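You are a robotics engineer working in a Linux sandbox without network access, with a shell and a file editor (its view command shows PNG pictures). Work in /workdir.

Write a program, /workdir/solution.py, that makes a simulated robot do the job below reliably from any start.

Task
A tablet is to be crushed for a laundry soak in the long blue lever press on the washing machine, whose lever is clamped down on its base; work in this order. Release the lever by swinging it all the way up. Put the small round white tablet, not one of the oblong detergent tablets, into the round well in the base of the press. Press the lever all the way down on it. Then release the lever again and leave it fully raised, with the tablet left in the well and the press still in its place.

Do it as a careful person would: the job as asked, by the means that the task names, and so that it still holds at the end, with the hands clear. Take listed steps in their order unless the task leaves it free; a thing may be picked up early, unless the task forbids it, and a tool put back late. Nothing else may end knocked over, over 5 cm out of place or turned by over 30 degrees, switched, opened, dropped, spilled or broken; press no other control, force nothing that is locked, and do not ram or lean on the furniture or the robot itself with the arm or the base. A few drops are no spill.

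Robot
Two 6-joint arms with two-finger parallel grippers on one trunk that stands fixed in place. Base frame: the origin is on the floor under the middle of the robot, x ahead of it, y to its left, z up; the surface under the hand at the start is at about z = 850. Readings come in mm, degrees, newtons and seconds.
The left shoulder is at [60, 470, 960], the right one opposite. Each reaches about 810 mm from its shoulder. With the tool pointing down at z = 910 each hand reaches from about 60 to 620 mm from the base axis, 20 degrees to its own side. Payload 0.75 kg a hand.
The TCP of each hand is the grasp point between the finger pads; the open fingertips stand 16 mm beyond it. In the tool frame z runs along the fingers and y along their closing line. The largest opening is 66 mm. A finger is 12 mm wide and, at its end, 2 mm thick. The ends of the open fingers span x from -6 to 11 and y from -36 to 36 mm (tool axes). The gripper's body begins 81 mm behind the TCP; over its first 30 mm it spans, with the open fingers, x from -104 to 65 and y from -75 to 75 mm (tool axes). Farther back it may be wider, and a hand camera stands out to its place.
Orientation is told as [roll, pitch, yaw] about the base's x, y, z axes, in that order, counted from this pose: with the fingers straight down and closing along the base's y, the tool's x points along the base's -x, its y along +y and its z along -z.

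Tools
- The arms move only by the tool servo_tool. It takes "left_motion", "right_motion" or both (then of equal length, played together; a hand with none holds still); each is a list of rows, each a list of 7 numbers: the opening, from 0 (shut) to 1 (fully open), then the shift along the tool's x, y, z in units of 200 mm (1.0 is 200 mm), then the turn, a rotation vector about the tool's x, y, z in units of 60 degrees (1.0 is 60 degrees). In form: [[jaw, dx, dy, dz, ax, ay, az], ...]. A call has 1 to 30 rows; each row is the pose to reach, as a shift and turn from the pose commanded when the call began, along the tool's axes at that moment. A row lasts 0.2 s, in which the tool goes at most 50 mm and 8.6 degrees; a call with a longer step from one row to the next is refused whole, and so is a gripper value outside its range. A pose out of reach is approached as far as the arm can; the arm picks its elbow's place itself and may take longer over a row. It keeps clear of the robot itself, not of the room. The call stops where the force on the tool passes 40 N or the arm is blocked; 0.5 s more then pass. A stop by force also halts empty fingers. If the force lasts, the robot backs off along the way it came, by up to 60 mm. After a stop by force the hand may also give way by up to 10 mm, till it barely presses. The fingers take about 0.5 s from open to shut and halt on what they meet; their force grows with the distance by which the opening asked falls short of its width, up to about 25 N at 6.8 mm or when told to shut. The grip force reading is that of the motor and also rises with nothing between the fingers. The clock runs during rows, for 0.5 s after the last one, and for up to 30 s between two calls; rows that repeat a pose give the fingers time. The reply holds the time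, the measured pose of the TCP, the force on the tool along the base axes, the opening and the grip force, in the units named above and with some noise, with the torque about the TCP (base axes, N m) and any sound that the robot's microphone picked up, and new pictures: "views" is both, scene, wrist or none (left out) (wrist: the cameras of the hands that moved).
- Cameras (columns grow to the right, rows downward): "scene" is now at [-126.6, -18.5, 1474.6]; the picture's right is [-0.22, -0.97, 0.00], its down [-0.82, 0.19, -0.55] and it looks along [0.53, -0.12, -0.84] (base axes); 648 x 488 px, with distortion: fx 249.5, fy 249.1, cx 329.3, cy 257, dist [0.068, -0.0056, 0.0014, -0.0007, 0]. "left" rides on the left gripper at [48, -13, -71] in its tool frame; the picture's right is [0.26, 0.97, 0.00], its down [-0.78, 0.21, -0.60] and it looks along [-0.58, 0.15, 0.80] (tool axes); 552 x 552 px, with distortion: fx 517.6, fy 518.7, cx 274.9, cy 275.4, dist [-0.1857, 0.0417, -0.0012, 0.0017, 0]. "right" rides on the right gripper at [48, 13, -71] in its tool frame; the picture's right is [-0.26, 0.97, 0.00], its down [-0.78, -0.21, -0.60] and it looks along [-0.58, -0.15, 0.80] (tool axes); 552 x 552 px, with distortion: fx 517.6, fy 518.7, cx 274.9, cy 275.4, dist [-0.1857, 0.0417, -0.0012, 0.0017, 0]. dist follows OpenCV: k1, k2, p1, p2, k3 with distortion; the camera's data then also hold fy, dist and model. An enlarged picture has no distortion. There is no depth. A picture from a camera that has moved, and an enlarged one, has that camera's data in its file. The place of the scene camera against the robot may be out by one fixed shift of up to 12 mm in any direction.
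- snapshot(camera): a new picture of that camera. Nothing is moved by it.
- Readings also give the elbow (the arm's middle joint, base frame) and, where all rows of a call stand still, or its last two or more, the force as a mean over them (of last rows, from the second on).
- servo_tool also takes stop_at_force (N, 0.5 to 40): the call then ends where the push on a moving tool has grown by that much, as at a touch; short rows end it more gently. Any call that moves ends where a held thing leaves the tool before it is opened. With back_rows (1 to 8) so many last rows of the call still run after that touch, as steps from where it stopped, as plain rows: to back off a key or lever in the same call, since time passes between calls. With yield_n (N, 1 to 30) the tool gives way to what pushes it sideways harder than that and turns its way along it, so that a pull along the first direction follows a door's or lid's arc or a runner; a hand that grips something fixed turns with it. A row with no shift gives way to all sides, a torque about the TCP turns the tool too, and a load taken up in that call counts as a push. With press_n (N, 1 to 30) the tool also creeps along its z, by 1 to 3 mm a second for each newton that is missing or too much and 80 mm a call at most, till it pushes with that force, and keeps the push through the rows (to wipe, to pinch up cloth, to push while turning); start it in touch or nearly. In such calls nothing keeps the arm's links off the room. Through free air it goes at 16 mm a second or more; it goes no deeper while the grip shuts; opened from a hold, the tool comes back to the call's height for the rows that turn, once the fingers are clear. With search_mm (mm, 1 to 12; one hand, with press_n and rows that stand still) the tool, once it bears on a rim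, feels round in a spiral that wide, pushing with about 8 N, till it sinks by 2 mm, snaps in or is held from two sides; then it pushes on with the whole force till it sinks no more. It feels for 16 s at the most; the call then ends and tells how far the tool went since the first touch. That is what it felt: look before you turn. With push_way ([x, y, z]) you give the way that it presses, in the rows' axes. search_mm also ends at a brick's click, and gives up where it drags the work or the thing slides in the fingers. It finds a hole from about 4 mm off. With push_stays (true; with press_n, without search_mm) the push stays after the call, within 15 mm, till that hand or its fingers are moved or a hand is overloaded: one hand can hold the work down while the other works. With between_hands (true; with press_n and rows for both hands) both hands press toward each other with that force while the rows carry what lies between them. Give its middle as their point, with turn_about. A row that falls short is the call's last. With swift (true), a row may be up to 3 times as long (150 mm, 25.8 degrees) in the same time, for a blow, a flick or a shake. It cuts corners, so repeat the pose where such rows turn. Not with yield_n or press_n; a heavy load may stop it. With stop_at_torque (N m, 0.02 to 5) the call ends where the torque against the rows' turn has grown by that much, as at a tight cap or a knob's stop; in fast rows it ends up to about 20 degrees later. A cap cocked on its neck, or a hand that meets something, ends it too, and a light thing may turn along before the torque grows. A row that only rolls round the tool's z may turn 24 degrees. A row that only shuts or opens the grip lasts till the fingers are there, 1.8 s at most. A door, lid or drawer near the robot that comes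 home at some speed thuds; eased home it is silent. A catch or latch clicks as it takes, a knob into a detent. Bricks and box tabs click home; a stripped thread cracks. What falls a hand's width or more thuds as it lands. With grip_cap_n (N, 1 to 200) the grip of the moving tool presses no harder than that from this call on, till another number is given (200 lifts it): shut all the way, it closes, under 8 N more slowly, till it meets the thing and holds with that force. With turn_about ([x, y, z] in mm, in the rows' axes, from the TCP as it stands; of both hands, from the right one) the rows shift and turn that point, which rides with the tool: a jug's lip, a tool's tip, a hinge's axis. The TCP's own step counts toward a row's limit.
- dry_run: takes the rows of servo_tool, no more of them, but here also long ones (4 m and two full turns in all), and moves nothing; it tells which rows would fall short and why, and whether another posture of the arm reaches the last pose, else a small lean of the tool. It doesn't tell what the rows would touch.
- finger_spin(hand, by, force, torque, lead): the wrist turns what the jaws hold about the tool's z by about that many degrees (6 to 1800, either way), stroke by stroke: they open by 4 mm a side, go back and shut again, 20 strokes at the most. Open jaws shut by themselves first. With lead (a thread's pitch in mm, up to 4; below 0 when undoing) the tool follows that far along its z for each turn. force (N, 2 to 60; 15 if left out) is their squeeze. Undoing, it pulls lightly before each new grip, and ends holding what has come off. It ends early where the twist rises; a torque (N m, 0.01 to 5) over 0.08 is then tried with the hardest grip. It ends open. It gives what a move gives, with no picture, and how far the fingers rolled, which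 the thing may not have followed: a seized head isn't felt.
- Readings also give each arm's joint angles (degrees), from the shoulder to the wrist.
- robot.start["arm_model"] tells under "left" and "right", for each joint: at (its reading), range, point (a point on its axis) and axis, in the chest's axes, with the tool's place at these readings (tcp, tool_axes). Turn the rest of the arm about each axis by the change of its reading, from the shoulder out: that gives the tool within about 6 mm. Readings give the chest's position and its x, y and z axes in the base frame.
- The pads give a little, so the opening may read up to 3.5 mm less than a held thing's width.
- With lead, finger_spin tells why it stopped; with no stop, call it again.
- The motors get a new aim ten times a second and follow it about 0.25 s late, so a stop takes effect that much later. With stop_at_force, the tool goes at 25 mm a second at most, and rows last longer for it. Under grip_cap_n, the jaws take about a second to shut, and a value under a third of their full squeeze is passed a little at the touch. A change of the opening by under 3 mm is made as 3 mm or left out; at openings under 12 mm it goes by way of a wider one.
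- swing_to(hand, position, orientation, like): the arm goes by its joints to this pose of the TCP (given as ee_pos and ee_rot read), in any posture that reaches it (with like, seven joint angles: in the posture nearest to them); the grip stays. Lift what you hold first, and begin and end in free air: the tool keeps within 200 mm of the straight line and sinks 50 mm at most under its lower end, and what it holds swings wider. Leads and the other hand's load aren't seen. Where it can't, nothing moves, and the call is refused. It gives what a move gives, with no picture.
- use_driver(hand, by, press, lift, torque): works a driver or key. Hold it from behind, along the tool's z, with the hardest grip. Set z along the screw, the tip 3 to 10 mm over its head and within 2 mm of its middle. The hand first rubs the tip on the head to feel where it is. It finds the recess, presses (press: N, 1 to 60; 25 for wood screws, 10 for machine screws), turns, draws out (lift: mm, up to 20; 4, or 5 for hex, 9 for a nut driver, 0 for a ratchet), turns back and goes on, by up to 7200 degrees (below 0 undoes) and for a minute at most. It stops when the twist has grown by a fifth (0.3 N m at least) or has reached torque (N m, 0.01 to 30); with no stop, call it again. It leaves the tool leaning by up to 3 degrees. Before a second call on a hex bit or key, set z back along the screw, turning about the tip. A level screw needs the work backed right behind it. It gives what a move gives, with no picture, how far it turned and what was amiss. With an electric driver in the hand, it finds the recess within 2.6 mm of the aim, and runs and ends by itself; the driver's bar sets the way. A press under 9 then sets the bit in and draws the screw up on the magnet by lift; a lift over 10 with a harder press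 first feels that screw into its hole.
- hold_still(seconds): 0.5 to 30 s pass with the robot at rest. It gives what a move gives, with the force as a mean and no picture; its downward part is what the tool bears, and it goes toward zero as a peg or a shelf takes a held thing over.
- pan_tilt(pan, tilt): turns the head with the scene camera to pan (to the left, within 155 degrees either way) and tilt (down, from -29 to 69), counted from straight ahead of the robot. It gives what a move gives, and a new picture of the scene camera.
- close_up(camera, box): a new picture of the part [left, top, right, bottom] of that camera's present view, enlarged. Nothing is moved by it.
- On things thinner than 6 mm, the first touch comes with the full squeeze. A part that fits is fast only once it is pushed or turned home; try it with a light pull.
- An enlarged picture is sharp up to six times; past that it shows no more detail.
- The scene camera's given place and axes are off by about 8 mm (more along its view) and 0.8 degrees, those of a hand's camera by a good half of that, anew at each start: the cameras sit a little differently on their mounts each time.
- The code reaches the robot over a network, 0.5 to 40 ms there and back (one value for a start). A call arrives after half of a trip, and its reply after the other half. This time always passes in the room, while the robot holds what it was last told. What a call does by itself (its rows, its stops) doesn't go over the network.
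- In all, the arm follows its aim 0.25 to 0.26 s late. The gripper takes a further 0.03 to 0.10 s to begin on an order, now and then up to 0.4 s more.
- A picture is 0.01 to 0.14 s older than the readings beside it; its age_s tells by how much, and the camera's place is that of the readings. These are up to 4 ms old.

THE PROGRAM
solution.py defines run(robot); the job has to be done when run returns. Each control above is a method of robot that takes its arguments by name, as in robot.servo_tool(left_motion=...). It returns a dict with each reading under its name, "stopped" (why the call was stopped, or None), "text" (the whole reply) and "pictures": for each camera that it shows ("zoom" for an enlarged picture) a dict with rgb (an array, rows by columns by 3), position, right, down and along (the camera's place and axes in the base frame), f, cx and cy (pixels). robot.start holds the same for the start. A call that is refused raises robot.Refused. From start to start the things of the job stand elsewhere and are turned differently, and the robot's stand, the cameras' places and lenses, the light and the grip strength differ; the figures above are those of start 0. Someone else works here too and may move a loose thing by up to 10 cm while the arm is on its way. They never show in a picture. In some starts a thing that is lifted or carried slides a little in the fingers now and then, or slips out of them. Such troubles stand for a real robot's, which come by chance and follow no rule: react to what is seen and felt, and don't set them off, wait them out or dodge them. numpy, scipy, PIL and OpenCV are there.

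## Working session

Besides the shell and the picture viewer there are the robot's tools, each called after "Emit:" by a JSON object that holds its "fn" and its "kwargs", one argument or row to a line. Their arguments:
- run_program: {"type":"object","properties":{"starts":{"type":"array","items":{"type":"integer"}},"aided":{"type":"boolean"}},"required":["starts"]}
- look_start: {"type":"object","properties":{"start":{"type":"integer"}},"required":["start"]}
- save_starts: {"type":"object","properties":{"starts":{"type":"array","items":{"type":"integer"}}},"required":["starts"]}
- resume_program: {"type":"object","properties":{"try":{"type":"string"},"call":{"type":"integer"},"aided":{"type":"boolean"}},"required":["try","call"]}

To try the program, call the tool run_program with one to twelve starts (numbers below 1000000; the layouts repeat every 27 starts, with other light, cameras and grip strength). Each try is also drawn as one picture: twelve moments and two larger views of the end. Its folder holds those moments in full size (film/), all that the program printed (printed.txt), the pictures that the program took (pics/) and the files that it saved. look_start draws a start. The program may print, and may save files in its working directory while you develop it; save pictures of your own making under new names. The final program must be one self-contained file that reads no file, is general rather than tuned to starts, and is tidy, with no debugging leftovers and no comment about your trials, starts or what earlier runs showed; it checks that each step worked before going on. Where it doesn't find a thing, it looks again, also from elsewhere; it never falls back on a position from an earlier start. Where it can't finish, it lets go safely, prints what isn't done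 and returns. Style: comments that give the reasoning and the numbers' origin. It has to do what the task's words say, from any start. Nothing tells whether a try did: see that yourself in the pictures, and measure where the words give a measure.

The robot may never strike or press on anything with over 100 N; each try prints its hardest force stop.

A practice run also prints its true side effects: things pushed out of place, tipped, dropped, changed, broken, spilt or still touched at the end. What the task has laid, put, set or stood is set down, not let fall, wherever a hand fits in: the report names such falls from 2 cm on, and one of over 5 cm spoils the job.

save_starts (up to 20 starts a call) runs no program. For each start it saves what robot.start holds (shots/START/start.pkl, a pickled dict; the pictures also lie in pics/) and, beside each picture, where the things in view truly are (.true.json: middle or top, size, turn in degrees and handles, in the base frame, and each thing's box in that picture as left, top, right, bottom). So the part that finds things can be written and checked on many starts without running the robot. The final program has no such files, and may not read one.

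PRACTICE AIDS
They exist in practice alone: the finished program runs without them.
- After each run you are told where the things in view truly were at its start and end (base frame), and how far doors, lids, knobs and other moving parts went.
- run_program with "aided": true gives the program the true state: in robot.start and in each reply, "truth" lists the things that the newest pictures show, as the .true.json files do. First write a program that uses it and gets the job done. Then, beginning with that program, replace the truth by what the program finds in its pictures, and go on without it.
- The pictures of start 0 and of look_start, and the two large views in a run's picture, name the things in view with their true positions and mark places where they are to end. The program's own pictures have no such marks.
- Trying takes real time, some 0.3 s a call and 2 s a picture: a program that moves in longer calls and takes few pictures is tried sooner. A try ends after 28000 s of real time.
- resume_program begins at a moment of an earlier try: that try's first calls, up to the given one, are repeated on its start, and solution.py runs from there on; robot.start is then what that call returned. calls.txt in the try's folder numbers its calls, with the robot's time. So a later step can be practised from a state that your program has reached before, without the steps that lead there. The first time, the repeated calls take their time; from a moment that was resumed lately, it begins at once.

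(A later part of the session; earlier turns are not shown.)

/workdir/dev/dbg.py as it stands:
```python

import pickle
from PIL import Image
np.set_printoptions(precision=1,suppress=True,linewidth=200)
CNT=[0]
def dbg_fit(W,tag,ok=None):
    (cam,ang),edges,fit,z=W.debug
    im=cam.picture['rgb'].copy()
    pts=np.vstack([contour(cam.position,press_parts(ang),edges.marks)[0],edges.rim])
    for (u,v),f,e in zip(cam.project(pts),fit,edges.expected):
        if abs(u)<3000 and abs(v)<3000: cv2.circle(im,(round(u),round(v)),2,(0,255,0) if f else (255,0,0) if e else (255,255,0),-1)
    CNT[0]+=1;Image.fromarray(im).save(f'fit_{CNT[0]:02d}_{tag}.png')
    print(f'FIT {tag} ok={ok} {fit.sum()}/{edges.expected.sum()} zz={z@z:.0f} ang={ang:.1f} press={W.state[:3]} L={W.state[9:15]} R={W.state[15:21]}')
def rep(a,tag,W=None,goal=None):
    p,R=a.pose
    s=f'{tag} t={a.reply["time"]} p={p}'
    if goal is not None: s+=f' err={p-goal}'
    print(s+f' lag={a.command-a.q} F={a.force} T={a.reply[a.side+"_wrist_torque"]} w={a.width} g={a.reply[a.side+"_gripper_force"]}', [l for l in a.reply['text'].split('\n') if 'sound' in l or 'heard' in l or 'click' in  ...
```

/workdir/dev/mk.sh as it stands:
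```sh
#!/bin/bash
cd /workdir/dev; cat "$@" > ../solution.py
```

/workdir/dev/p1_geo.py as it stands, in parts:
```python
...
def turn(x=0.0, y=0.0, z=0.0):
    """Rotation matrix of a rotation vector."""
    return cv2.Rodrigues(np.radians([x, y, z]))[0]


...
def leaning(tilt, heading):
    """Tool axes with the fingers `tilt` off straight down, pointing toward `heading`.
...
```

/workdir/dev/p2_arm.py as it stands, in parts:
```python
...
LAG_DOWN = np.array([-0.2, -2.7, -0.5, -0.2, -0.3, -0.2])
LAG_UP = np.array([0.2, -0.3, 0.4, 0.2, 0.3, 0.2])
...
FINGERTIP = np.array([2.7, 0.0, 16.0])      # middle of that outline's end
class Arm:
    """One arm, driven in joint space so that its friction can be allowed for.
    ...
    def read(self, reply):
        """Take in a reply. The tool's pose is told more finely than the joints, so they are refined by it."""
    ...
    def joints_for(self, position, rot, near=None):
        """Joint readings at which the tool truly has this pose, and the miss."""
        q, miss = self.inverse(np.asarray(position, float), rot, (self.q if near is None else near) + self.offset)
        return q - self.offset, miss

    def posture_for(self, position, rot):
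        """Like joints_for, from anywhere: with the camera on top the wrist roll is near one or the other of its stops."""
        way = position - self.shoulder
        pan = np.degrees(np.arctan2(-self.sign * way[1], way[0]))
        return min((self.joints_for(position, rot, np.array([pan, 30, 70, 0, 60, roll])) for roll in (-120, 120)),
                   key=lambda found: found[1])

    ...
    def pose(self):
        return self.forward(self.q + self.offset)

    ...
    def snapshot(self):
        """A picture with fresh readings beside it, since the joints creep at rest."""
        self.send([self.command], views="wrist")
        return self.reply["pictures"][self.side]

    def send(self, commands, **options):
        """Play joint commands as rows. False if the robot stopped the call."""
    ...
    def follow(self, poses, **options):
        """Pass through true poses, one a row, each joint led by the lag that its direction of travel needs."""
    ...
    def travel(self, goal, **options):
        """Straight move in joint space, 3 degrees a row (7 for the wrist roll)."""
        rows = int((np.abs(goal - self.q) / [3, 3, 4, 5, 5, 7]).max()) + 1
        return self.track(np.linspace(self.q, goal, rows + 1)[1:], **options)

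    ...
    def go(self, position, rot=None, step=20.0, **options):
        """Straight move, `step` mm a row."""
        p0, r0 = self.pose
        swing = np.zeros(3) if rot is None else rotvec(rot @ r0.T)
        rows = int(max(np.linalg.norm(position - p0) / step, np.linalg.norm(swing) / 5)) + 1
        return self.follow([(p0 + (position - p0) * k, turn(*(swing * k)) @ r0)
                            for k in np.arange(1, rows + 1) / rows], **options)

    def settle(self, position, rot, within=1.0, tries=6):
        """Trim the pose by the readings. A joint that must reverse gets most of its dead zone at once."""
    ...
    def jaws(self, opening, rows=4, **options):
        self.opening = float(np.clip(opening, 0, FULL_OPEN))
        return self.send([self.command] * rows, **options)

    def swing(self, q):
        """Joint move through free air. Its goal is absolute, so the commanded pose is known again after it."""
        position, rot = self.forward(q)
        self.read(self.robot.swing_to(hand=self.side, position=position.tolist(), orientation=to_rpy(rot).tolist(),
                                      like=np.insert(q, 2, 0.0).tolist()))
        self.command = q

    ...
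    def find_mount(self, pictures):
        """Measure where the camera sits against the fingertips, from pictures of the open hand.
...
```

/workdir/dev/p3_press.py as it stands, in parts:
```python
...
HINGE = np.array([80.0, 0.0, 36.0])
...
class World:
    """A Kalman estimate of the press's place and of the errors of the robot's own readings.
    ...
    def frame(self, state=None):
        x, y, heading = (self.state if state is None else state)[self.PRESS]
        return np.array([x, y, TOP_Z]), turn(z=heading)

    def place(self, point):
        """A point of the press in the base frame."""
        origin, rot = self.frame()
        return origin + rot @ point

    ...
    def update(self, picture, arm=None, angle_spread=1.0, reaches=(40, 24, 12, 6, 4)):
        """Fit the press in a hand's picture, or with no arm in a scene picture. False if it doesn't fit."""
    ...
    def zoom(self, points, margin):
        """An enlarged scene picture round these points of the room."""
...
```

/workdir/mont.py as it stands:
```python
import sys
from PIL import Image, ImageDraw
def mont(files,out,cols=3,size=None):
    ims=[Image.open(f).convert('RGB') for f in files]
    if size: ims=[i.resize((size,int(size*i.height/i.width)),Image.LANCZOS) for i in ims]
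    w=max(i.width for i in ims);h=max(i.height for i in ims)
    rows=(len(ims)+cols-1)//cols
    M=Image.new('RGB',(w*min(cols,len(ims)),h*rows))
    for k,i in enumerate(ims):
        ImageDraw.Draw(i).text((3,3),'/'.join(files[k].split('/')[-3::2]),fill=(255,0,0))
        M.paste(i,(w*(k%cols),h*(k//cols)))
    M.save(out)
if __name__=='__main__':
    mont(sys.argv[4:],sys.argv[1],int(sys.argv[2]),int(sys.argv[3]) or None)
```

View /workdir/start0/pics/000_scene.png

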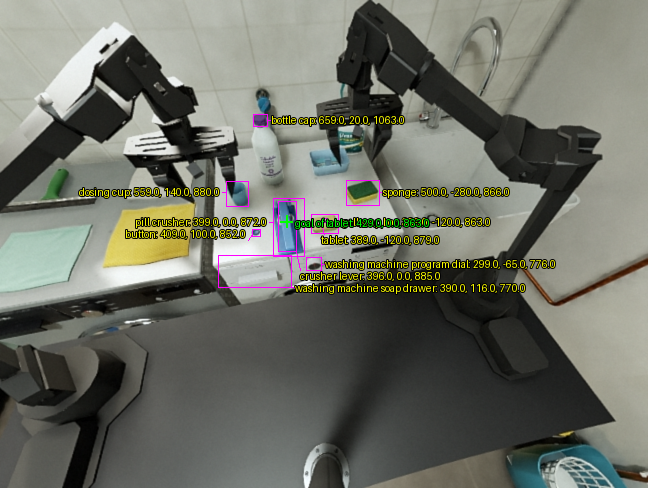

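```bash
cd /workdir; python3 mont.py /tmp/m.png 3 520 runs/011_start0/pics/039_zoom.png runs/011_start0/pics/007_zoom.png runs/011_start0/pics/010_left.png; cat runs/008_start0/printed.txt; ls runs
```

```text
park t=4.5 p=[ 423.3  298.6 1158.8] lag=[-0.4 -1.7  0.1  0.2 -0.3 -0.6] F=[14.3 -7.4 11.2] T=[0.09, 0.32, 0.01] w=66.0 g=0.1 
True [ 47.7 -11.1 -71.4]
park t=8.4 p=[ 424.1 -299.5 1156.4] lag=[-0.2 -1.9 -0.   0.2 -0.3 -0.2] F=[12.8  7.7  9.6] T=[-0.23, 0.24, -0.07] w=66.0 g=0.1 
True [ 49.4  10.7 -73.8]
FIT scene ok=True 167/168 zz=6 ang=-0.1 press=[403.8  -4.7  -0.4] L=[0. 0. 0. 0. 0. 0.] R=[0. 0. 0. 0. 0. 0.]
via t=13.0 p=[ 362.6  -64.  1075.9] lag=[ 0.2 -0.3 -0.4 -0.5 -0.1 -0.1] F=[ -7.3 -17.5  -8.3] T=[0.32, -0.01, 0.1] w=66.0 g=0.1 
view t=14.8 p=[ 383.6   -5.8 1012.8] err=[-0.2 -1.3 -7.2] lag=[ 0.3 -0.2 -1.  -0.5  0.4  0.4] F=[ -7.4 -21.   -4.4] T=[0.19, 0.11, 0.12] w=66.0 g=0.1 
FIT view ok=True 147/161 zz=2 ang=0.6 press=[402.    1.5  -0.1] L=[0. 0. 0. 0. 0. 0.] R=[-0.3 -0.1 -0.2 -1.3 -0.5  3.2]
pre t=17.8 p=[294.    2.5 937.2] err=[-2.5  0.7 -6.2] lag=[-0.1 -0.4  0.3  0.2 -0.2 -0.3] F=[0.9 0.9 4.2] T=[-0.02, -0.11, 0.06] w=66.0 g=0.1 
pre t=20.6 p=[296.1   1.2 943.3] err=[-0.4 -0.5 -0.1] lag=[ 0.1 -2.8 -0.4 -0.3 -0.5  0.1] F=[ 1.5  2.5 -7.2] T=[-0.21, 0.01, -0.04] w=66.0 g=0.0 
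FIT pre ok=True 43/44 zz=2 ang=-0.0 press=[401.1   1.4  -0.3] L=[0. 0. 0. 0. 0. 0.] R=[-0.1 -0.  -0.1 -1.5 -0.3  3.5]
at t=23.9 p=[314.7   0.6 881.5] err=[-1.4 -1.2 -5.5] lag=[-0.3 -0.4  0.4 -0.2 -0.6  0. ] F=[0.6 2.5 5.5] T=[-0.23, 0.16, -0.12] w=66.0 g=0.1 
at t=27.6 p=[315.3   1.3 886.9] err=[-0.8 -0.6 -0.1] lag=[-0.3 -0.1 -0.5 -0.   0.1 -0.2] F=[-2.6 -3.6  4.9] T=[-0.2, -0.05, -0.04] w=66.0 g=0.0 
FIT at ok=True 40/40 zz=2 ang=-0.1 press=[400.7   1.6  -0.4] L=[0. 0. 0. 0. 0. 0.] R=[-0.1  0.1 -0.3 -1.5 -0.1  3.5]
grip t=30.5 p=[314.8   1.4 885. ] err=[-1.3 -0.4 -2. ] lag=[-0.2 -0.3 -0.6 -0.2  0.2 -0.1] F=[ -4.8 -11.6   0.8] T=[0.49, 0.02, 0.13] w=27.6 g=24.5 
th3 t=31.7 p=[313.   -0.3 884.8] err=[ -3.   -2.5 -10.8] lag=[ 0.  -3.  -0.2 -0.3  0.4  0. ] F=[ 8.8 18.6 -6.6] T=[0.44, 0.17, 0.1] w=27.6 g=25.1 
th6 t=32.8 p=[313.9  -1.2 889.8] err=[ -2.9  -3.4 -14.5] lag=[ 0.2 -3.4 -0.6 -0.8  0.2  0.2] F=[  5.1  10.1 -10.6] T=[0.4, 0.24, 0.07] w=27.6 g=25.2 
th9 t=34.0 p=[315.9  -0.9 899.7] err=[ -2.   -3.1 -13.1] lag=[ 0.3 -3.3 -0.9 -0.7  0.2 -0. ] F=[  2.3   2.  -12.6] T=[0.38, 0.23, 0.06] w=27.6 g=25.4 
th12 t=35.1 p=[317.5  -0.9 906.1] err=[ -2.1  -3.  -15.2] lag=[ 0.2 -3.5 -0.9 -0.7  0.1  0.1] F=[  2.2   1.7 -13.6] T=[0.4, 0.25, 0.04] w=27.6 g=24.6 
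th15 t=36.2 p=[320.3  -0.4 916.9] err=[ -1.3  -2.6 -12.8] lag=[ 0.3 -3.3 -0.8 -0.7  0.2  0.3] F=[ 6.2 13.4 -8.8] T=[-0.06, 0.32, -0.09] w=27.6 g=25.1 
th18 t=37.4 p=[321.8   0.  922.8] err=[ -2.3  -2.1 -15.2] lag=[ 0.2 -3.6 -0.7 -0.9  0.   0.2] F=[  3.8   5.3 -11.8] T=[0.21, 0.32, 0.08] w=27.6 g=24.6 
th21 t=38.5 p=[323.8   1.  932.4] err=[ -3.3  -1.1 -13.7] lag=[ 0.  -3.4 -0.8 -0.7  0.1  0.1] F=[  2.    3.2 -11.2] T=[0.26, 0.11, 0.19] w=27.6 g=25.3 
th30 t=40.0 p=[335.4   1.1 953.8] err=[ -2.9  -0.9 -15.6] lag=[ 0.1 -3.5 -0.8 -0.9  0.1  0.4] F=[  2.6   5.7 -10.7] T=[0.14, 0.27, 0.09] w=27.6 g=24.8 
th40 t=41.6 p=[352.3   1.2 976.9] err=[ -2.7  -0.8 -15.9] lag=[-0.2 -3.7 -0.4 -1.3 -0.3  0.3] F=[ 3.6 14.7 -8.6] T=[-0.17, 0.49, -0.17] w=27.0 g=25.0 
th50 t=43.1 p=[373.1   1.1 995.1] err=[ -2.4  -0.7 -18. ] lag=[-0.2 -1.  -1.1 -1.3 -0.3 -0.1] F=[ -7.5 -18.6  -6.8] T=[-0.15, 0.62, -0.25] w=27.0 g=24.8 
th60 t=44.7 p=[ 396.     1.7 1012. ] err=[ -3.1   0.1 -17.4] lag=[-0.2 -1.  -0.8 -1.7 -0.5  0.1] F=[ -8.2 -22.5  -6.9] T=[0.0, 0.67, -0.18] w=27.0 g=25.5 
open t=47.4 p=[ 394.5    1.  1009. ] lag=[-0.2 -1.  -0.9 -2.4 -0.7  0. ] F=[ -4.6 -12.8  -4.2] T=[0.26, 0.02, 0.21] w=66.0 g=0.1 
002_start1
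004_start0
005_start0
006_start0
007_start0
007_start4
008_start0
009_start0
010_start0
011_start0
```

View /tmp/m.png

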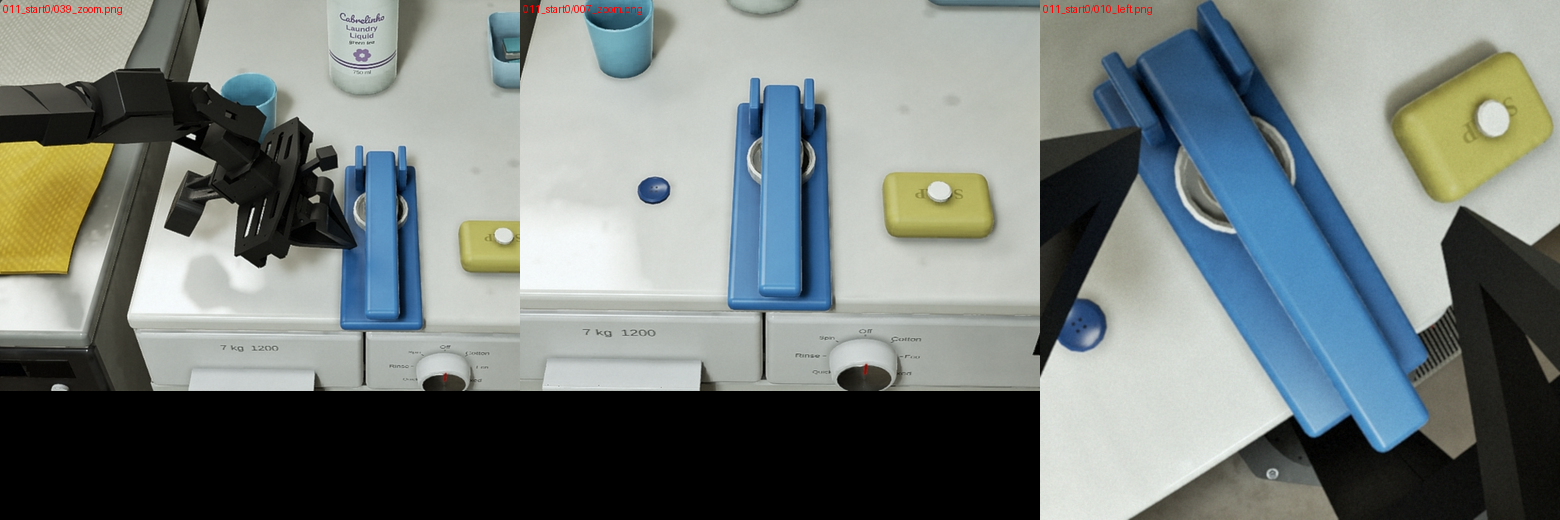

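```bash
cd /workdir/dev; cat > e6.py <<'EOF'
PARK=np.array([25,-10,85,0,75,-140.])
def run(robot):
    arms={s:Arm(robot,s) for s in('left','right')};W=World(robot,arms)
    W.overview=robot.pan_tilt(pan=0,tilt=45)['pictures']['scene']
    for s,a in arms.items():
        a.swing(PARK)
        print(a.find_mount([robot.start['pictures'][s],a.snapshot()]),a.mount.position)
    T={t['name']:t for t in robot.start['truth'] if 'centre' in t}
    W.state[:3]=T['pill crusher']['centre'][:2]+[0]
    ok=W.update(W.zoom([W.place([x,y,z]) for x in(-110,110) for y in(-40,40) for z in(0,45)],15));dbg_fit(W,'scene',ok)
    a=arms['right'];h=arms['left']
    a.go(W.place([-40,-60,230]),leaning(30,10))
    p=W.place([-20,0,170]);a.go(p,leaning(40,0))
    ok=W.update(a.snapshot(),a);dbg_fit(W,'viewR',ok)
    a.go(W.place([-150,-60,170]),leaning(30,0))
    p=W.place([0,40,150]);h.go(p,leaning(35,-45))
    ok=W.update(h.snapshot(),h);dbg_fit(W,'viewL',ok)
    R=leaning(38,-100);tip=W.place([-8,25,10]);p=tip+[0,0,50]-R@FINGERTIP
    q,m=h.posture_for(p+[0,30,100],R);print(q,m);h.travel(q)
    h.go(p,R);h.settle(p,R)
    ok=W.update(h.snapshot(),h);dbg_fit(W,'preL',ok)
    h.jaws(0)
    tip=W.place([-8,26,10]);p=tip+[0,0,12]-R@FINGERTIP
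    h.go(p,R,step=10);h.settle(p,R);rep(h,'above',goal=p)
    for k in range(1,9):
        g=p-[0,0,2*k];q=h.joints_for(g,R)[0]
        if k==1: lag=np.clip(h.command-h.q+10*(q-h.q),LAG_DOWN,LAG_UP)
        h.send([q+lag]*2);rep(h,f'down{2*k}',goal=g)
    def grip(th,r=170):
        return W.place(HINGE+turn(y=th)@[-r,0,1]),leaning(30+.5*th,W.state[2])
    p,R=grip(0);pp=p-60*R[:,2]
    a.go(pp,R);a.settle(pp,R);rep(a,'pre',goal=pp)
    ok=W.update(a.snapshot(),a);dbg_fit(W,'pre',ok)
    p,R=grip(0);a.go(p,R,step=10);a.settle(p,R);rep(a,'at',goal=p)
    Z=lambda:W.zoom([W.place([x,y,z]) for x in(-160,110) for y in(-120,160) for z in(0,220)],5)
    Z()
    a.jaws(0,views='wrist');rep(a,'grip',goal=p)
    def ang():
        l=(a.pose[0]-W.frame()[0])@W.frame()[1]-HINGE
        return f'[{np.degrees(np.arctan2(l[2],-l[0])):.1f} r{np.hypot(l[0],l[2]):.1f}]'
    for th in range(2,22,2):
        a.follow([grip(th-1),grip(th)],views='wrist' if th%10==0 else 'none');rep(a,f'th{th} {ang()}',goal=grip(th)[0])
        h.read(a.reply);print('      H',h.pose[0],h.force)
    Z()
    for th in list(range(30,101,10))+[104,108]:
        a.follow([grip(t) for t in np.linspace(th-(8 if th<=100 else 3),th,4)]);rep(a,f'th{th} {ang()}',goal=grip(th)[0])
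        h.read(a.reply);print('      H',h.pose[0],h.force)
        if th==60:Z()
    Z()
    a.jaws(66,views='wrist');rep(a,'open')
    p,R=a.pose;a.go(p-70*R[:,2],R)
    robot.hold_still(seconds=2);a.snapshot();Z()
EOF
./mk.sh p1_geo.py p2_arm.py p3_press.py dbg.py e6.py
```

```text
(no output)
```

Emit:
{"fn": "run_program", "kwargs": {
  "starts": [0],
  "aided": true
}}

```text
start 0: the program ran to its end; ended at 110 s after 75 calls; force stops 0; side effects: none; picture: runs/012_start0/film.png
truly, at the start (base frame, mm): crusher lever middle [396.0, 0.0, 885.0], turned to 0.0 degrees (shut -100.0, open 0.0); tablet middle [389.0, -120.0, 879.0], turned 90.0 degrees; pill crusher top [429.0, 0.0, 863.0], turned -90.0 degrees; gall soap bar middle [389.0, -120.0, 863.0], turned 90.0 degrees; button middle [409.0, 100.0, 852.0], turned 90.0 degrees; pill crusher middle [399.0, 0.0, 872.0], turned -90.0 degrees; sponge middle [500.0, -280.0, 866.0]; washing machine program dial middle [299.0, -65.0, 776.0], turned to -0.0 degrees (shut 0.0, open 315.0); washing machine power button middle [307.0, -220.0, 760.0], slid to -0.0 (shut 0.0, open 2.0); washing machine soap drawer middle [390.0, 116.0, 770.0], slid to 0.0 (shut 0.0, open 200.0); bottle cap middle [659.0, 20.0, 1063.0], turned -90.0 degrees; dosing cup middle [559.0, 140.0, 880.0], turned 90.0 degrees; washing machine start button middle [307.0, -325.0, 760.0], slid to -0.0 (shut 0.0, open 2.0); tumble dryer start button middle [287.0, 305.0, 760.0], slid to -0.0 (shut 0.0, open 2.0)
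truly, at the end (base frame, mm): crusher lever middle [423.0, -8.0, 885.0], turned to 0.0 degrees (shut -100.0, open 0.0); pill crusher top [454.0, 1.0, 863.0], turned -74.0 degrees; pill crusher middle [426.0, -8.0, 872.0], turned -74.0 degrees; button middle [409.0, 100.0, 852.0], turned 90.0 degrees; washing machine soap drawer middle [390.0, 116.0, 770.0], slid to 0.0 (shut 0.0, open 200.0); gall soap bar middle [389.0, -120.0, 863.0], turned 90.0 degrees; washing machine program dial middle [299.0, -65.0, 776.0], turned to -0.0 degrees (shut 0.0, open 315.0); dosing cup middle [559.0, 140.0, 880.0], turned 90.0 degrees; bottle cap middle [659.0, 20.0, 1063.0], turned -90.0 degrees; laundry liquid bottle middle [659.0, 20.0, 959.0], turned -90.0 degrees; washing machine power button middle [307.0, -220.0, 760.0], slid to -0.0 (shut 0.0, open 2.0); tumble dryer start button middle [287.0, 305.0, 760.0], slid to -0.0 (shut 0.0, open 2.0); detergent tablet middle [658.0, -170.0, 861.0], turned 108.0 degrees; sponge middle [500.0, -280.0, 866.0]; detergent tablet middle [700.0, -170.0, 861.0], turned 96.0 degrees; tablet tub middle [679.0, -200.0, 872.0], turned 90.0 degrees
truly, parts that move: crusher lever turns from -100 (shut) to 0 (open) degrees: 0 at the start, -3 to 0 on the way, 0 at the end; washing machine program dial turns from 0 (shut) to 315 (open) degrees: -0 at the start, -0 to -0 on the way, -0 at the end; washing machine power button slides from 0 (shut) to 2 (open) mm: -0 at the start, -0 to -0 on the way, -0 at the end; washing machine soap drawer slides from 0 (shut) to 200 (open) mm: 0 at the start, 0 to 0 on the way, 0 at the end; washing machine start button slides from 0 (shut) to 2 (open) mm: -0 at the start, -0 to -0 on the way, -0 at the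 end; tumble dryer start button slides from 0 (shut) to 2 (open) mm: -0 at the start, -0 to -0 on the way, -0 at the end; spray bottle trigger turns from 0 (shut) to 20 (open) degrees: -0 at the start, -0 to -0 on the way, -0 at the end; washer tap turns from 0 (shut) to 90 (open) degrees: 90 at the start, 90 to 90 on the way, 90 at the end
6.  -1.1 -2.1  0.1  1.1] F=[  2.9  10.6 -25.8] T=[0.23, 0.54, 0.35] w=29.4 g=25.0 
      H [400.6  32.1 887.4] [-2.3  2.3 17.2]
th30 [13.0 r164.3] t=88.2 p=[323.4  -4.1 923. ] err=[-13.3  -2.  -48.9] lag=[-0.9 -6.8 -1.5 -3.   0.3  1.2] F=[ -0.8  17.4 -29.8] T=[-0.14, 0.65, 0.05] w=29.7 g=25.3 
      H [405.3  32.9 893.6] [-2.6  4.3 20.3]
th40 [20.1 r158.7] t=89.7 p=[334.5  -0.4 940.6] err=[-19.4   1.5 -55.4] lag=[-1.5 -7.1 -1.7 -3.6  0.1  0.7] F=[ -6.   12.4 -31.4] T=[0.0, 0.69, 0.11] w=30.0 g=25.1 
      H [412.1  34.1 900.3] [ 2.   3.1 22.4]
right arm stopped: stopped in row 5 (right hand): the held thing left the tool; the commanded pose is now the measured one
th50 [44.6 r151.8] t=91.7 p=[375.3  -1.4 992.5] err=[  0.4   0.2 -24.3] lag=[ 0.  -1.5 -0.   0.   0.   0. ] F=[-2.  -6.  -1.9] T=[-0.03, -0.13, -0.02] w=0.0 g=17.5 
      H [401.6  37.6 870.7] [-5.6  3.5 -1.1]
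th60 [59.8 r165.6] t=93.2 p=[ 400.1   -0.2 1029. ] err=[ 0.8  1.2 -4.7] lag=[-0.2 -1.  -0.2 -0.3 -0.4  0.2] F=[ -6.8 -16.6  -2. ] T=[-0.06, 0.16, -0.24] w=0.0 g=17.3 
      H [401.7  37.6 870.9] [-4.9  3.3 -0.5]
th70 [70.0 r166.6] t=94.8 p=[ 426.5   -0.2 1042.6] err=[ 0.3  1.  -3.5] lag=[-0.2 -0.6 -0.6 -0.2  0.   0. ] F=[ -8.3 -18.3  -1.6] T=[-0.09, 0.19, -0.29] w=0.0 g=17.5 
      H [401.8  37.5 871. ] [-3.4  2.4 -1.1]
th80 [80.2 r167.2] t=96.3 p=[ 454.8    1.  1050.8] err=[-0.1  1.9 -2.8] lag=[-0.3 -0.8 -0.  -0.3 -0.4  0.5] F=[ -8.4 -18.7  -1.6] T=[-0.09, 0.12, -0.34] w=0.0 g=17.4 
      H [401.9  37.4 871.2] [-2.6  2.1 -1.6]
th90 [90.4 r166.6] t=97.8 p=[ 484.7    1.1 1052.6] err=[ 0.3  1.7 -3.4] lag=[-0.2 -0.9 -0.1 -0.3 -0.3  0.3] F=[-10.6 -19.   -1.4] T=[-0.03, 0.15, -0.33] w=0.0 g=17.9 
      H [401.9  37.2 871.4] [-2.7  2.  -0.9]
th100 [100.7 r167.3] t=99.4 p=[ 514.6    1.5 1050.4] err=[ 0.6  1.7 -2.8] lag=[-0.2 -0.9  0.2 -0.6 -0.4  0.7] F=[-11.6 -20.3  -0.4] T=[0.02, 0.11, -0.33] w=0.0 g=17.6 
      H [401.9  37.2 871.4] [ 4.  -2.8  0.9]
th104 [104.6 r167.6] t=100.9 p=[ 525.7    0.8 1048.2] err=[ 0.2  0.9 -2.5] lag=[-0.2 -0.5 -0.2 -0.8 -0.1  0.8] F=[-12.  -19.7  -0.1] T=[-0.01, 0.1, -0.34] w=0.0 g=17.5 
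      H [401.8  37.3 871.2] [ 4.3 -3.2 -0.3]
th108 [109.0 r167.4] t=102.4 p=[ 537.9    2.6 1044.3] err=[ 1.   2.6 -3.1] lag=[-0.3 -1.2  0.8 -0.9 -0.4  1.3] F=[-12.7 -19.    0.1] T=[0.03, 0.1, -0.31] w=0.0 g=17.3 
      H [401.7  37.4 871.1] [ 3.1 -3.9  0.3]
open t=105.0 p=[ 537.9    2.7 1044.1] lag=[-0.2 -1.2  0.8 -1.1 -0.3  1.6] F=[-2.9 -3.5 -1. ] T=[-0.07, -0.08, 0.1] w=65.7 g=0.0
```

```bash
cd /workdir; cat runs/012_start0/printed.txt | head -60; python3 mont.py /tmp/m.png 3 520 runs/012_start0/pics/*zoom.png
```

```text
True [ 47.7 -11.1 -71.4]
True [ 49.4  10.7 -73.8]
FIT scene ok=True 168/168 zz=6 ang=-0.1 press=[403.7  -4.1  -0.4] L=[0. 0. 0. 0. 0. 0.] R=[0. 0. 0. 0. 0. 0.]
FIT viewR ok=True 143/158 zz=2 ang=0.6 press=[401.8   1.7  -0.1] L=[0. 0. 0. 0. 0. 0.] R=[-0.3 -0.1 -0.2 -1.2 -0.5  3.2]
FIT viewL ok=True 120/126 zz=6 ang=0.2 press=[405.9  -2.8  -0.3] L=[-0.6 -0.4  0.6  2.  -2.9 -0.4] R=[-0.9 -0.4  0.3 -1.2 -0.7  3. ]
[ 38.8  21.3  76.2  34.2  69.6 108.4] 0.0006656718757236365
FIT preL ok=True 77/77 zz=16 ang=-0.1 press=[404.8  -0.8   0.9] L=[-0.2 -0.2  0.1  0.9 -1.6  1.7] R=[-0.8 -0.6  0.6 -1.  -1.4  2. ]
above t=56.6 p=[398.5  36.2 883.1] err=[ 0.1 -0.6  0.2] lag=[ 0.1 -2.5 -0.5  0.2 -0.  -0.4] F=[ 9.5 -7.5 -6. ] T=[0.15, 0.19, -0.23] w=0.0 g=17.1 
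down2 t=57.6 p=[399.5  38.  882.2] err=[1.1 1.2 1.2] lag=[-0.  -0.3 -0.1 -0.  -0.   0.3] F=[ 4.7 -3.2  4.8] T=[-0.02, 0.25, -0.13] w=0.0 g=17.4 
down4 t=58.5 p=[399.5  37.8 881.2] err=[1.1 0.9 2.2] lag=[-0.  -0.3  0.1  0.2 -0.2 -0.1] F=[ 4.1 -2.   6.2] T=[0.06, 0.26, -0.17] w=0.0 g=16.7 
down6 t=59.4 p=[399.9  38.1 878.8] err=[1.5 1.3 1.8] lag=[-0.  -0.3  0.1  0.4 -0.1 -0.3] F=[ 4.  -2.5  5.7] T=[0.16, 0.19, -0.23] w=0.0 g=17.0 
down8 t=60.4 p=[399.9  38.1 877.7] err=[1.4 1.3 2.8] lag=[-0.  -0.2  0.1  0.4 -0.2 -0.6] F=[-0.7  1.3  5.5] T=[0.13, 0.2, -0.24] w=0.0 g=17.3 
down10 t=61.3 p=[400.8  37.7 877.7] err=[2.3 0.9 4.7] lag=[ 0.  -0.1  0.3  0.3 -0.3 -0.5] F=[ 3.2 -2.9  8.1] T=[0.13, 0.21, -0.17] w=0.0 g=17.4 
down12 t=62.2 p=[401.   37.5 877.6] err=[2.6 0.7 6.7] lag=[ 0.1  0.1  0.2  0.  -0.3 -0.4] F=[ 6.3 -2.1 11. ] T=[0.16, 0.24, -0.21] w=0.0 g=17.0 
down14 t=63.1 p=[400.9  36.9 877.4] err=[2.5 0.1 8.5] lag=[ 0.   0.3  0.2  0.1 -0.3 -0.5] F=[ 3.3 -0.4 11.2] T=[0.14, 0.24, -0.24] w=0.0 g=17.5 
down16 t=64.1 p=[401.1  36.6 877.4] err=[ 2.7 -0.2 10.5] lag=[ 0.   0.5  0.3  0.1 -0.3 -0.6] F=[ 1.7  1.3 12.6] T=[0.11, 0.27, -0.22] w=0.0 g=16.7 
pre t=66.9 p=[285.   -2.5 938.2] err=[ 0.3  0.3 -0.7] lag=[-0.2 -0.1 -1.  -0.5 -0.2 -0.2] F=[ -5.  -16.5  -1. ] T=[-0.16, 0.15, -0.22] w=66.0 g=0.0 
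FIT pre ok=True 46/48 zz=4 ang=-0.3 press=[403.4  -1.4   0.6] L=[-0.1 -0.3  0.2  1.  -1.6  1.5] R=[-0.5 -0.7  1.  -1.6 -1.2  2.8]
at t=73.7 p=[312.9  -2.4 887.5] err=[-0.6 -0.1  0.5] lag=[-0.  -2.6 -0.6 -0.4 -0.1  0.2] F=[-0.4  0.2 -8.3] T=[0.26, 0.11, 0.13] w=66.0 g=0.1 
grip t=75.3 p=[313.5  -2.8 888.3] err=[ 0.  -0.4  1.3] lag=[ 0.1 -2.6 -0.5 -0.5 -0.2  0.4] F=[-1.3 -7.3 -4.8] T=[0.19, -0.11, 0.22] w=29.4 g=24.9 
th2 [0.7 r171.6] t=76.4 p=[311.9  -4.3 888.1] err=[-1.7 -2.  -4.9] lag=[ 0.1 -3.  -0.1 -0.2  0.3 -0.2] F=[ 7.5 16.1 -1.8] T=[0.44, 0.25, 0.28] w=29.4 g=24.9 
      H [399.1  34.8 877.6] [-0.7  0.9 11.2]
th4 [1.1 r172.4] t=77.5 p=[311.1  -5.2 889.2] err=[-2.8 -2.9 -9.7] lag=[ 0.2 -3.4 -0.8 -1.   0.1  0.8] F=[ 2.9  1.9 -8.6] T=[0.21, 0.45, 0.32] w=29.4 g=24.5 
      H [398.1  34.  877.7] [-1.9  1.4 11.9]
th6 [1.5 r172.3] t=78.7 p=[311.2  -6.  890.4] err=[ -3.3  -3.7 -14.4] lag=[ 0.3 -3.9 -0.8 -1.4  0.1  1.1] F=[  2.4   0.1 -17.6] T=[0.28, 0.43, 0.31] w=29.4 g=25.3 
      H [398.   33.5 878.2] [-1.4  1.7 12.6]
th8 [2.3 r172.2] t=79.8 p=[311.4  -6.5 893. ] err=[ -3.8  -4.2 -17.6] lag=[ 0.2 -4.2 -0.8 -1.3 -0.   1.3] F=[  1.1  -2.8 -19.9] T=[0.24, 0.47, 0.41] w=29.4 g=25.1 
      H [398.2  33.1 879.8] [-2.1  1.  13.6]
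th10 [2.9 r171.9] t=80.9 p=[311.7  -5.7 894.8] err=[ -4.4  -3.4 -21.7] lag=[ 0.2 -4.6 -0.9 -1.6  0.3  1. ] F=[  5.8  15.1 -19.1] T=[0.15, 0.41, 0.24] w=29.4 g=25.0 
      H [398.5  33.1 880.2] [-1.9  1.6 13.3]
th12 [3.7 r171.5] t=82.1 p=[312.3  -6.  897. ] err=[ -5.1  -3.7 -25.3] lag=[ 0.1 -4.9 -1.1 -1.5  0.4  1.1] F=[  3.5   5.1 -22.3] T=[0.24, 0.44, 0.38] w=29.4 g=25.0 
      H [398.5  32.7 881.3] [-2.   0.5 14.3]
th14 [4.9 r171.1] t=83.2 p=[313.   -6.2 900.6] err=[ -5.7  -3.9 -27.5] lag=[ 0.1 -5.2 -0.9 -1.6  0.   1.3] F=[  4.3   7.1 -22.1] T=[0.14, 0.42, 0.34] w=29.4 g=25.0 
      H [399.   32.4 883.4] [-1.9  1.1 15.4]
th16 [5.6 r170.6] t=84.3 p=[313.7  -6.  902.6] err=[ -6.6  -3.8 -31.2] lag=[ 0.  -5.5 -1.1 -1.7  0.3  1. ] F=[  3.9   7.7 -24.9] T=[0.33, 0.47, 0.39] w=29.4 g=25.2 
      H [399.3  32.5 884.4] [-2.1  1.2 14.8]
th18 [6.9 r169.9] t=85.5 p=[314.8  -6.  906.3] err=[ -7.3  -3.8 -33.1] lag=[-0.  -5.7 -0.9 -1.9  0.   1. ] F=[  3.8   5.1 -25.5] T=[0.3, 0.51, 0.34] w=29.4 g=24.8 
      H [400.1  32.4 886.5] [-2.6  2.1 15.9]
th20 [7.6 r169.1] t=86.6 p=[315.8  -5.9 908.5] err=[ -8.2  -3.7 -36.6] lag=[-0.1 -6.  -1.1 -2.1  0.1  1.1] F=[  2.9  10.6 -25.8] T=[0.23, 0.54, 0.35] w=29.4 g=25.0 
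      H [400.6  32.1 887.4] [-2.3  2.3 17.2]
th30 [13.0 r164.3] t=88.2 p=[323.4  -4.1 923. ] err=[-13.3  -2.  -48.9] lag=[-0.9 -6.8 -1.5 -3.   0.3  1.2] F=[ -0.8  17.4 -29.8] T=[-0.14, 0.65, 0.05] w=29.7 g=25.3 
      H [405.3  32.9 893.6] [-2.6  4.3 20.3]
th40 [20.1 r158.7] t=89.7 p=[334.5  -0.4 940.6] err=[-19.4   1.5 -55.4] lag=[-1.5 -7.1 -1.7 -3.6  0.1  0.7] F=[ -6.   12.4 -31.4] T=[0.0, 0.69, 0.11] w=30.0 g=25.1 
      H [412.1  34.1 900.3] [ 2.   3.1 22.4]
right arm stopped: stopped in row 5 (right hand): the held thing left the tool; the commanded pose is now the measured one
th50 [44.6 r151.8] t=91.7 p=[375.3  -1.4 992.5] err=[  0.4   0.2 -24.3] lag=[ 0.  -1.5 -0.   0.   0.   0. ] F=[-2.  -6.  -1.9] T=[-0.03, -0.13, -0.02] w=0.0 g=17.5 
      H [401.6  37.6 870.7] [-5.6  3.5 -1.1]
th60 [59.8 r165.6] t=93.2 p=[ 400.1   -0.2 1029. ] err=[ 0.8  1.2 -4.7] lag=[-0.2 -1.  -0.2 -0.3 -0.4  0.2] F=[ -6.8 -16.6  -2. ] T=[-0.06, 0.16, -0.24] w=0.0 g=17.3 
      H [401.7  37.6 870.9] [-4.9  3.3 -0.5]
th70 [70.0 r166.6] t=94.8 p=[ 426.5   -0.2 1042.6] err=[ 0.3  1.  -3.5] lag=[-0.2 -0.6 -0.6 -0.2  0.   0. ] F=[ -8.3 -18.3  -1.6] T=[-0.09, 0.19, -0.29] w=0.0 g=17.5 
      H [401.8  37.5 871. ] [-3.4  2.4 -1.1]
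th80 [80.2 r167.2] t=96.3 p=[ 454.8    1.  1050.8] err=[-0.1  1.9 -2.8] lag=[-0.3 -0.8 -0.  -0.3 -0.4  0.5] F=[ -8.4 -18.7  -1.6] T=[-0.09, 0.12, -0.34] w=0.0 g=17.4 
      H [401.9  37.4 871.2] [-2.6  2.1 -1.6]
th90 [90.4 r166.6] t=97.8 p=[ 484.7    1.1 1052.6] err=[ 0.3  1.7 -3.4] lag=[-0.2 -0.9 -0.1 -0.3 -0.3  0.3] F=[-10.6 -19.   -1.4] T=[-0.03, 0.15, -0.33] w=0.0 g=17.9 
      H [401.9  37.2 871.4] [-2.7  2.  -0.9]
th100 [100.7 r167.3] t=99.4 p=[ 514.6    1.5 1050.4] err=[ 0.6  1.7 -2.8] lag=[-0.2 -0.9  0.2 -0.6 -0.4  0.7] F=[-11.6 -20.3  -0.4] T=[0.02, 0.11, -0.33] w=0.0 g=17.6 
      H [401.9  37.2 871.4] [ 4.  -2.8  0.9]
th104 [104.6 r167.6] t=100.9 p=[ 525.7    0.8 1048.2] err=[ 0.2  0.9 -2.5] lag=[-0.2 -0.5 -0.2 -0.8 -0.1  0.8] F=[-12.  -19.7  -0.1] T=[-0.01, 0.1, -0.34] w=0.0 g=17.5 
      H [401.8  37.3 871.2] [ 4.3 -3.2 -0.3]
th108 [109.0 r167.4] t=102.4 p=[ 537.9    2.6 1044.3] err=[ 1.   2.6 -3.1] lag=[-0.3 -1.2  0.8 -0.9 -0.4  1.3] F=[-12.7 -19.    0.1] T=[0.03, 0.1, -0.31] w=0.0 g=17.3 
```

View /tmp/m.png

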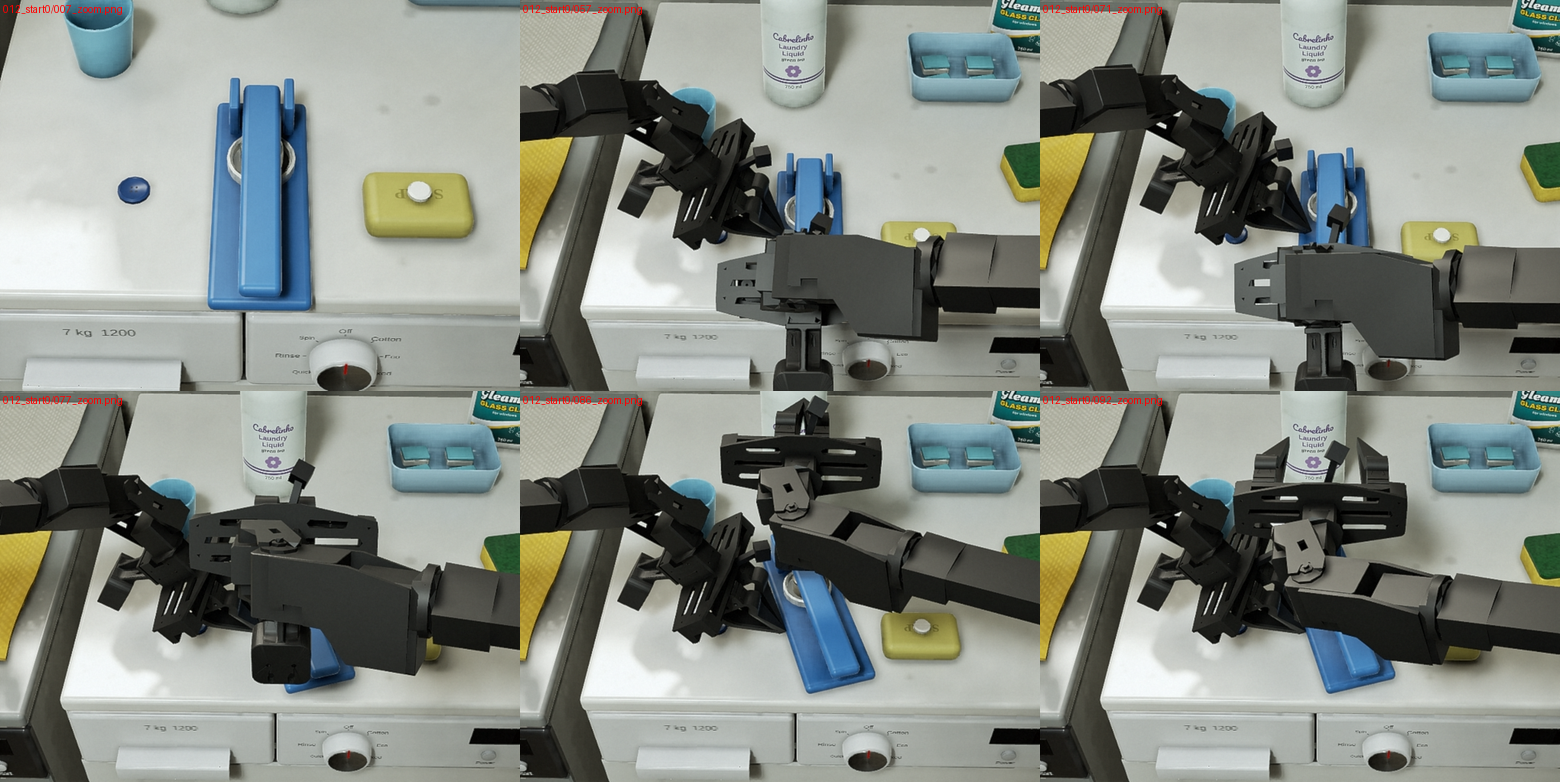

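```bash
cd /workdir; python3 - <<'EOF'
import json,glob
for s in range(27):
    T={}
    for f in glob.glob(f'shots/{s}/pics/*.true.json'):
        for t in json.load(open(f))['things']:
            if 'centre' in t: T[t['name']]=t
    p=T['pill crusher']['centre'];d=T.get('washing machine program dial',{}).get('pivot')
    print(s,p[:2],d, d and p[0]-d[0], d and p[1]-d[1])
EOF
cat dev/reach.py; cat dev/kin.py
```

```text
0 [399.0, 0.0] [309.0, -65.0, 776.0] 90.0 65.0
1 [440.0, -5.0] [309.0, -115.0, 776.0] 131.0 110.0
2 [440.0, 25.0] [309.0, -65.0, 776.0] 131.0 90.0
3 [440.0, 39.0] [309.0, -65.0, 776.0] 131.0 104.0
4 [391.0, 0.0] [309.0, -65.0, 776.0] 82.0 65.0
5 [440.0, 56.0] [309.0, -65.0, 776.0] 131.0 121.0
6 [440.0, -8.0] [309.0, -115.0, 776.0] 131.0 107.0
7 [440.0, 33.0] [309.0, -65.0, 776.0] 131.0 98.0
8 [490.0, 3.0] [359.0, -115.0, 776.0] 131.0 118.0
9 [456.0, 0.0] [359.0, -65.0, 776.0] 97.0 65.0
10 [440.0, -26.0] [309.0, -65.0, 776.0] 131.0 39.0
11 [385.0, 0.0] [309.0, -65.0, 776.0] 76.0 65.0
12 [474.0, 0.0] [309.0, -65.0, 776.0] 165.0 65.0
13 [451.0, 0.0] [359.0, -65.0, 776.0] 92.0 65.0
14 [440.0, -25.0] [309.0, -65.0, 776.0] 131.0 40.0
15 [440.0, 43.0] [309.0, -65.0, 776.0] 131.0 108.0
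16 [475.0, -50.0] [309.0, -115.0, 776.0] 166.0 65.0
17 [400.0, -50.0] [309.0, -115.0, 776.0] 91.0 65.0
18 [458.0, 50.0] [359.0, -15.0, 776.0] 99.0 65.0
19 [454.0, 0.0] [359.0, -65.0, 776.0] 95.0 65.0
20 [409.0, 0.0] [309.0, -65.0, 776.0] 100.0 65.0
21 [401.0, 50.0] [309.0, -15.0, 776.0] 92.0 65.0
22 [440.0, -14.0] [309.0, -115.0, 776.0] 131.0 101.0
23 [462.0, 50.0] [359.0, -15.0, 776.0] 103.0 65.0
24 [383.0, 0.0] [309.0, -65.0, 776.0] 74.0 65.0
25 [440.0, 53.0] None None None
26 [440.0, 53.0] [309.0, -65.0, 776.0] 131.0 118.0
exec(open('base.py').read());exec(open('kin.py').read())
np.set_printoptions(precision=0,suppress=True,linewidth=160)
st=pickle.load(open('../shots/0/start.pkl','rb'));KK={s:Kin(st,s) for s in('left','right')}
for px,py,side in((463,0,'right'),(570,3,'right'),(520,25,'right'),(555,-50,'right'),(463,0,'left')):
  K=KK[side];print(px,py,side)
  for r in(165,130):
    q=np.array([64,34,55,-27,77,-112.]) if side=='right' else np.array([64,34,55,27,77,-112.])
    for th,ts in((0,(10,25,40)),(50,(45,60,75)),(100,(60,75,90))):
        s=''
        for t in ts:
            p=np.array([px-r*np.cos(np.radians(th)),py,887+r*np.sin(np.radians(th))])
            q,e=K.ik(p,toolR(t,0),q);s+=f' t{t} {q} {"" if e<1 else "X%d"%e}'
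        print(' ',r,th,s)
# stiffness from logged data
D=pickle.load(open('../runs/007_start0/D.pkl','rb'));K=KK['right'];T=[];Dq=[]
for d in D:
    q=np.array(d['r']['right_joint angles'])[K.J];p,R=K.fk(q)
    J=np.array([np.r_[(K.fk(q+.01*e)[0]-p)/1000,np.radians(rv(K.fk(q+.01*e)[1]@R.T))]/np.radians(.01) for e in np.eye(6)])
    T.append(J@np.r_[d['r']['right_wrist_force'],d['r']['right_wrist_torque']]);Dq.append(d['qc']-q)
T=np.array(T);Dq=np.array(Dq)
for j in range(6):
    c=np.polyfit(Dq[:,j],T[:,j],1);print(j,'Nm/deg %.2f off %.2f res %.2f'%(*c,np.std(np.polyval(c,Dq[:,j])-T[:,j])),'range %.2f %.2f'%(T[:,j].min(),T[:,j].max()))
from scipy.optimize import least_squares
class Kin:
    def __init__(s,start,side):
        m=start['arm_model'][side];s.J=[0,1,3,4,5,6]
        s.at=np.array(m['at'])[s.J];s.rng=np.array(m['range'])[s.J]
        C=np.array(start['chest axes']).T;c=np.array(start['chest position'])
        s.pt=np.array(m['point'])[s.J]@C.T+c;s.ax=np.array(m['axis'])[s.J]@C.T
        s.tcp=C@m['tcp']+c;U,_,V=np.linalg.svd(C@np.array(m['tool_axes']).T);s.R=U@V
    def fk(s,q):
        p,R=s.tcp,s.R
        for i in range(5,-1,-1):
            Q=Rv(s.ax[i]*(q[i]-s.at[i]));p=s.pt[i]+Q@(p-s.pt[i]);R=Q@R
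        return p,R
    def ik(s,p,R,q0):
        def f(q):
            a,B=s.fk(q);return np.r_[a-p,3*rv(B@R.T)]
        o=least_squares(f,np.clip(q0,s.rng[:,0]+.1,s.rng[:,1]-.1),bounds=s.rng.T,max_nfev=40)
        return o.x,np.linalg.norm(o.fun)
```

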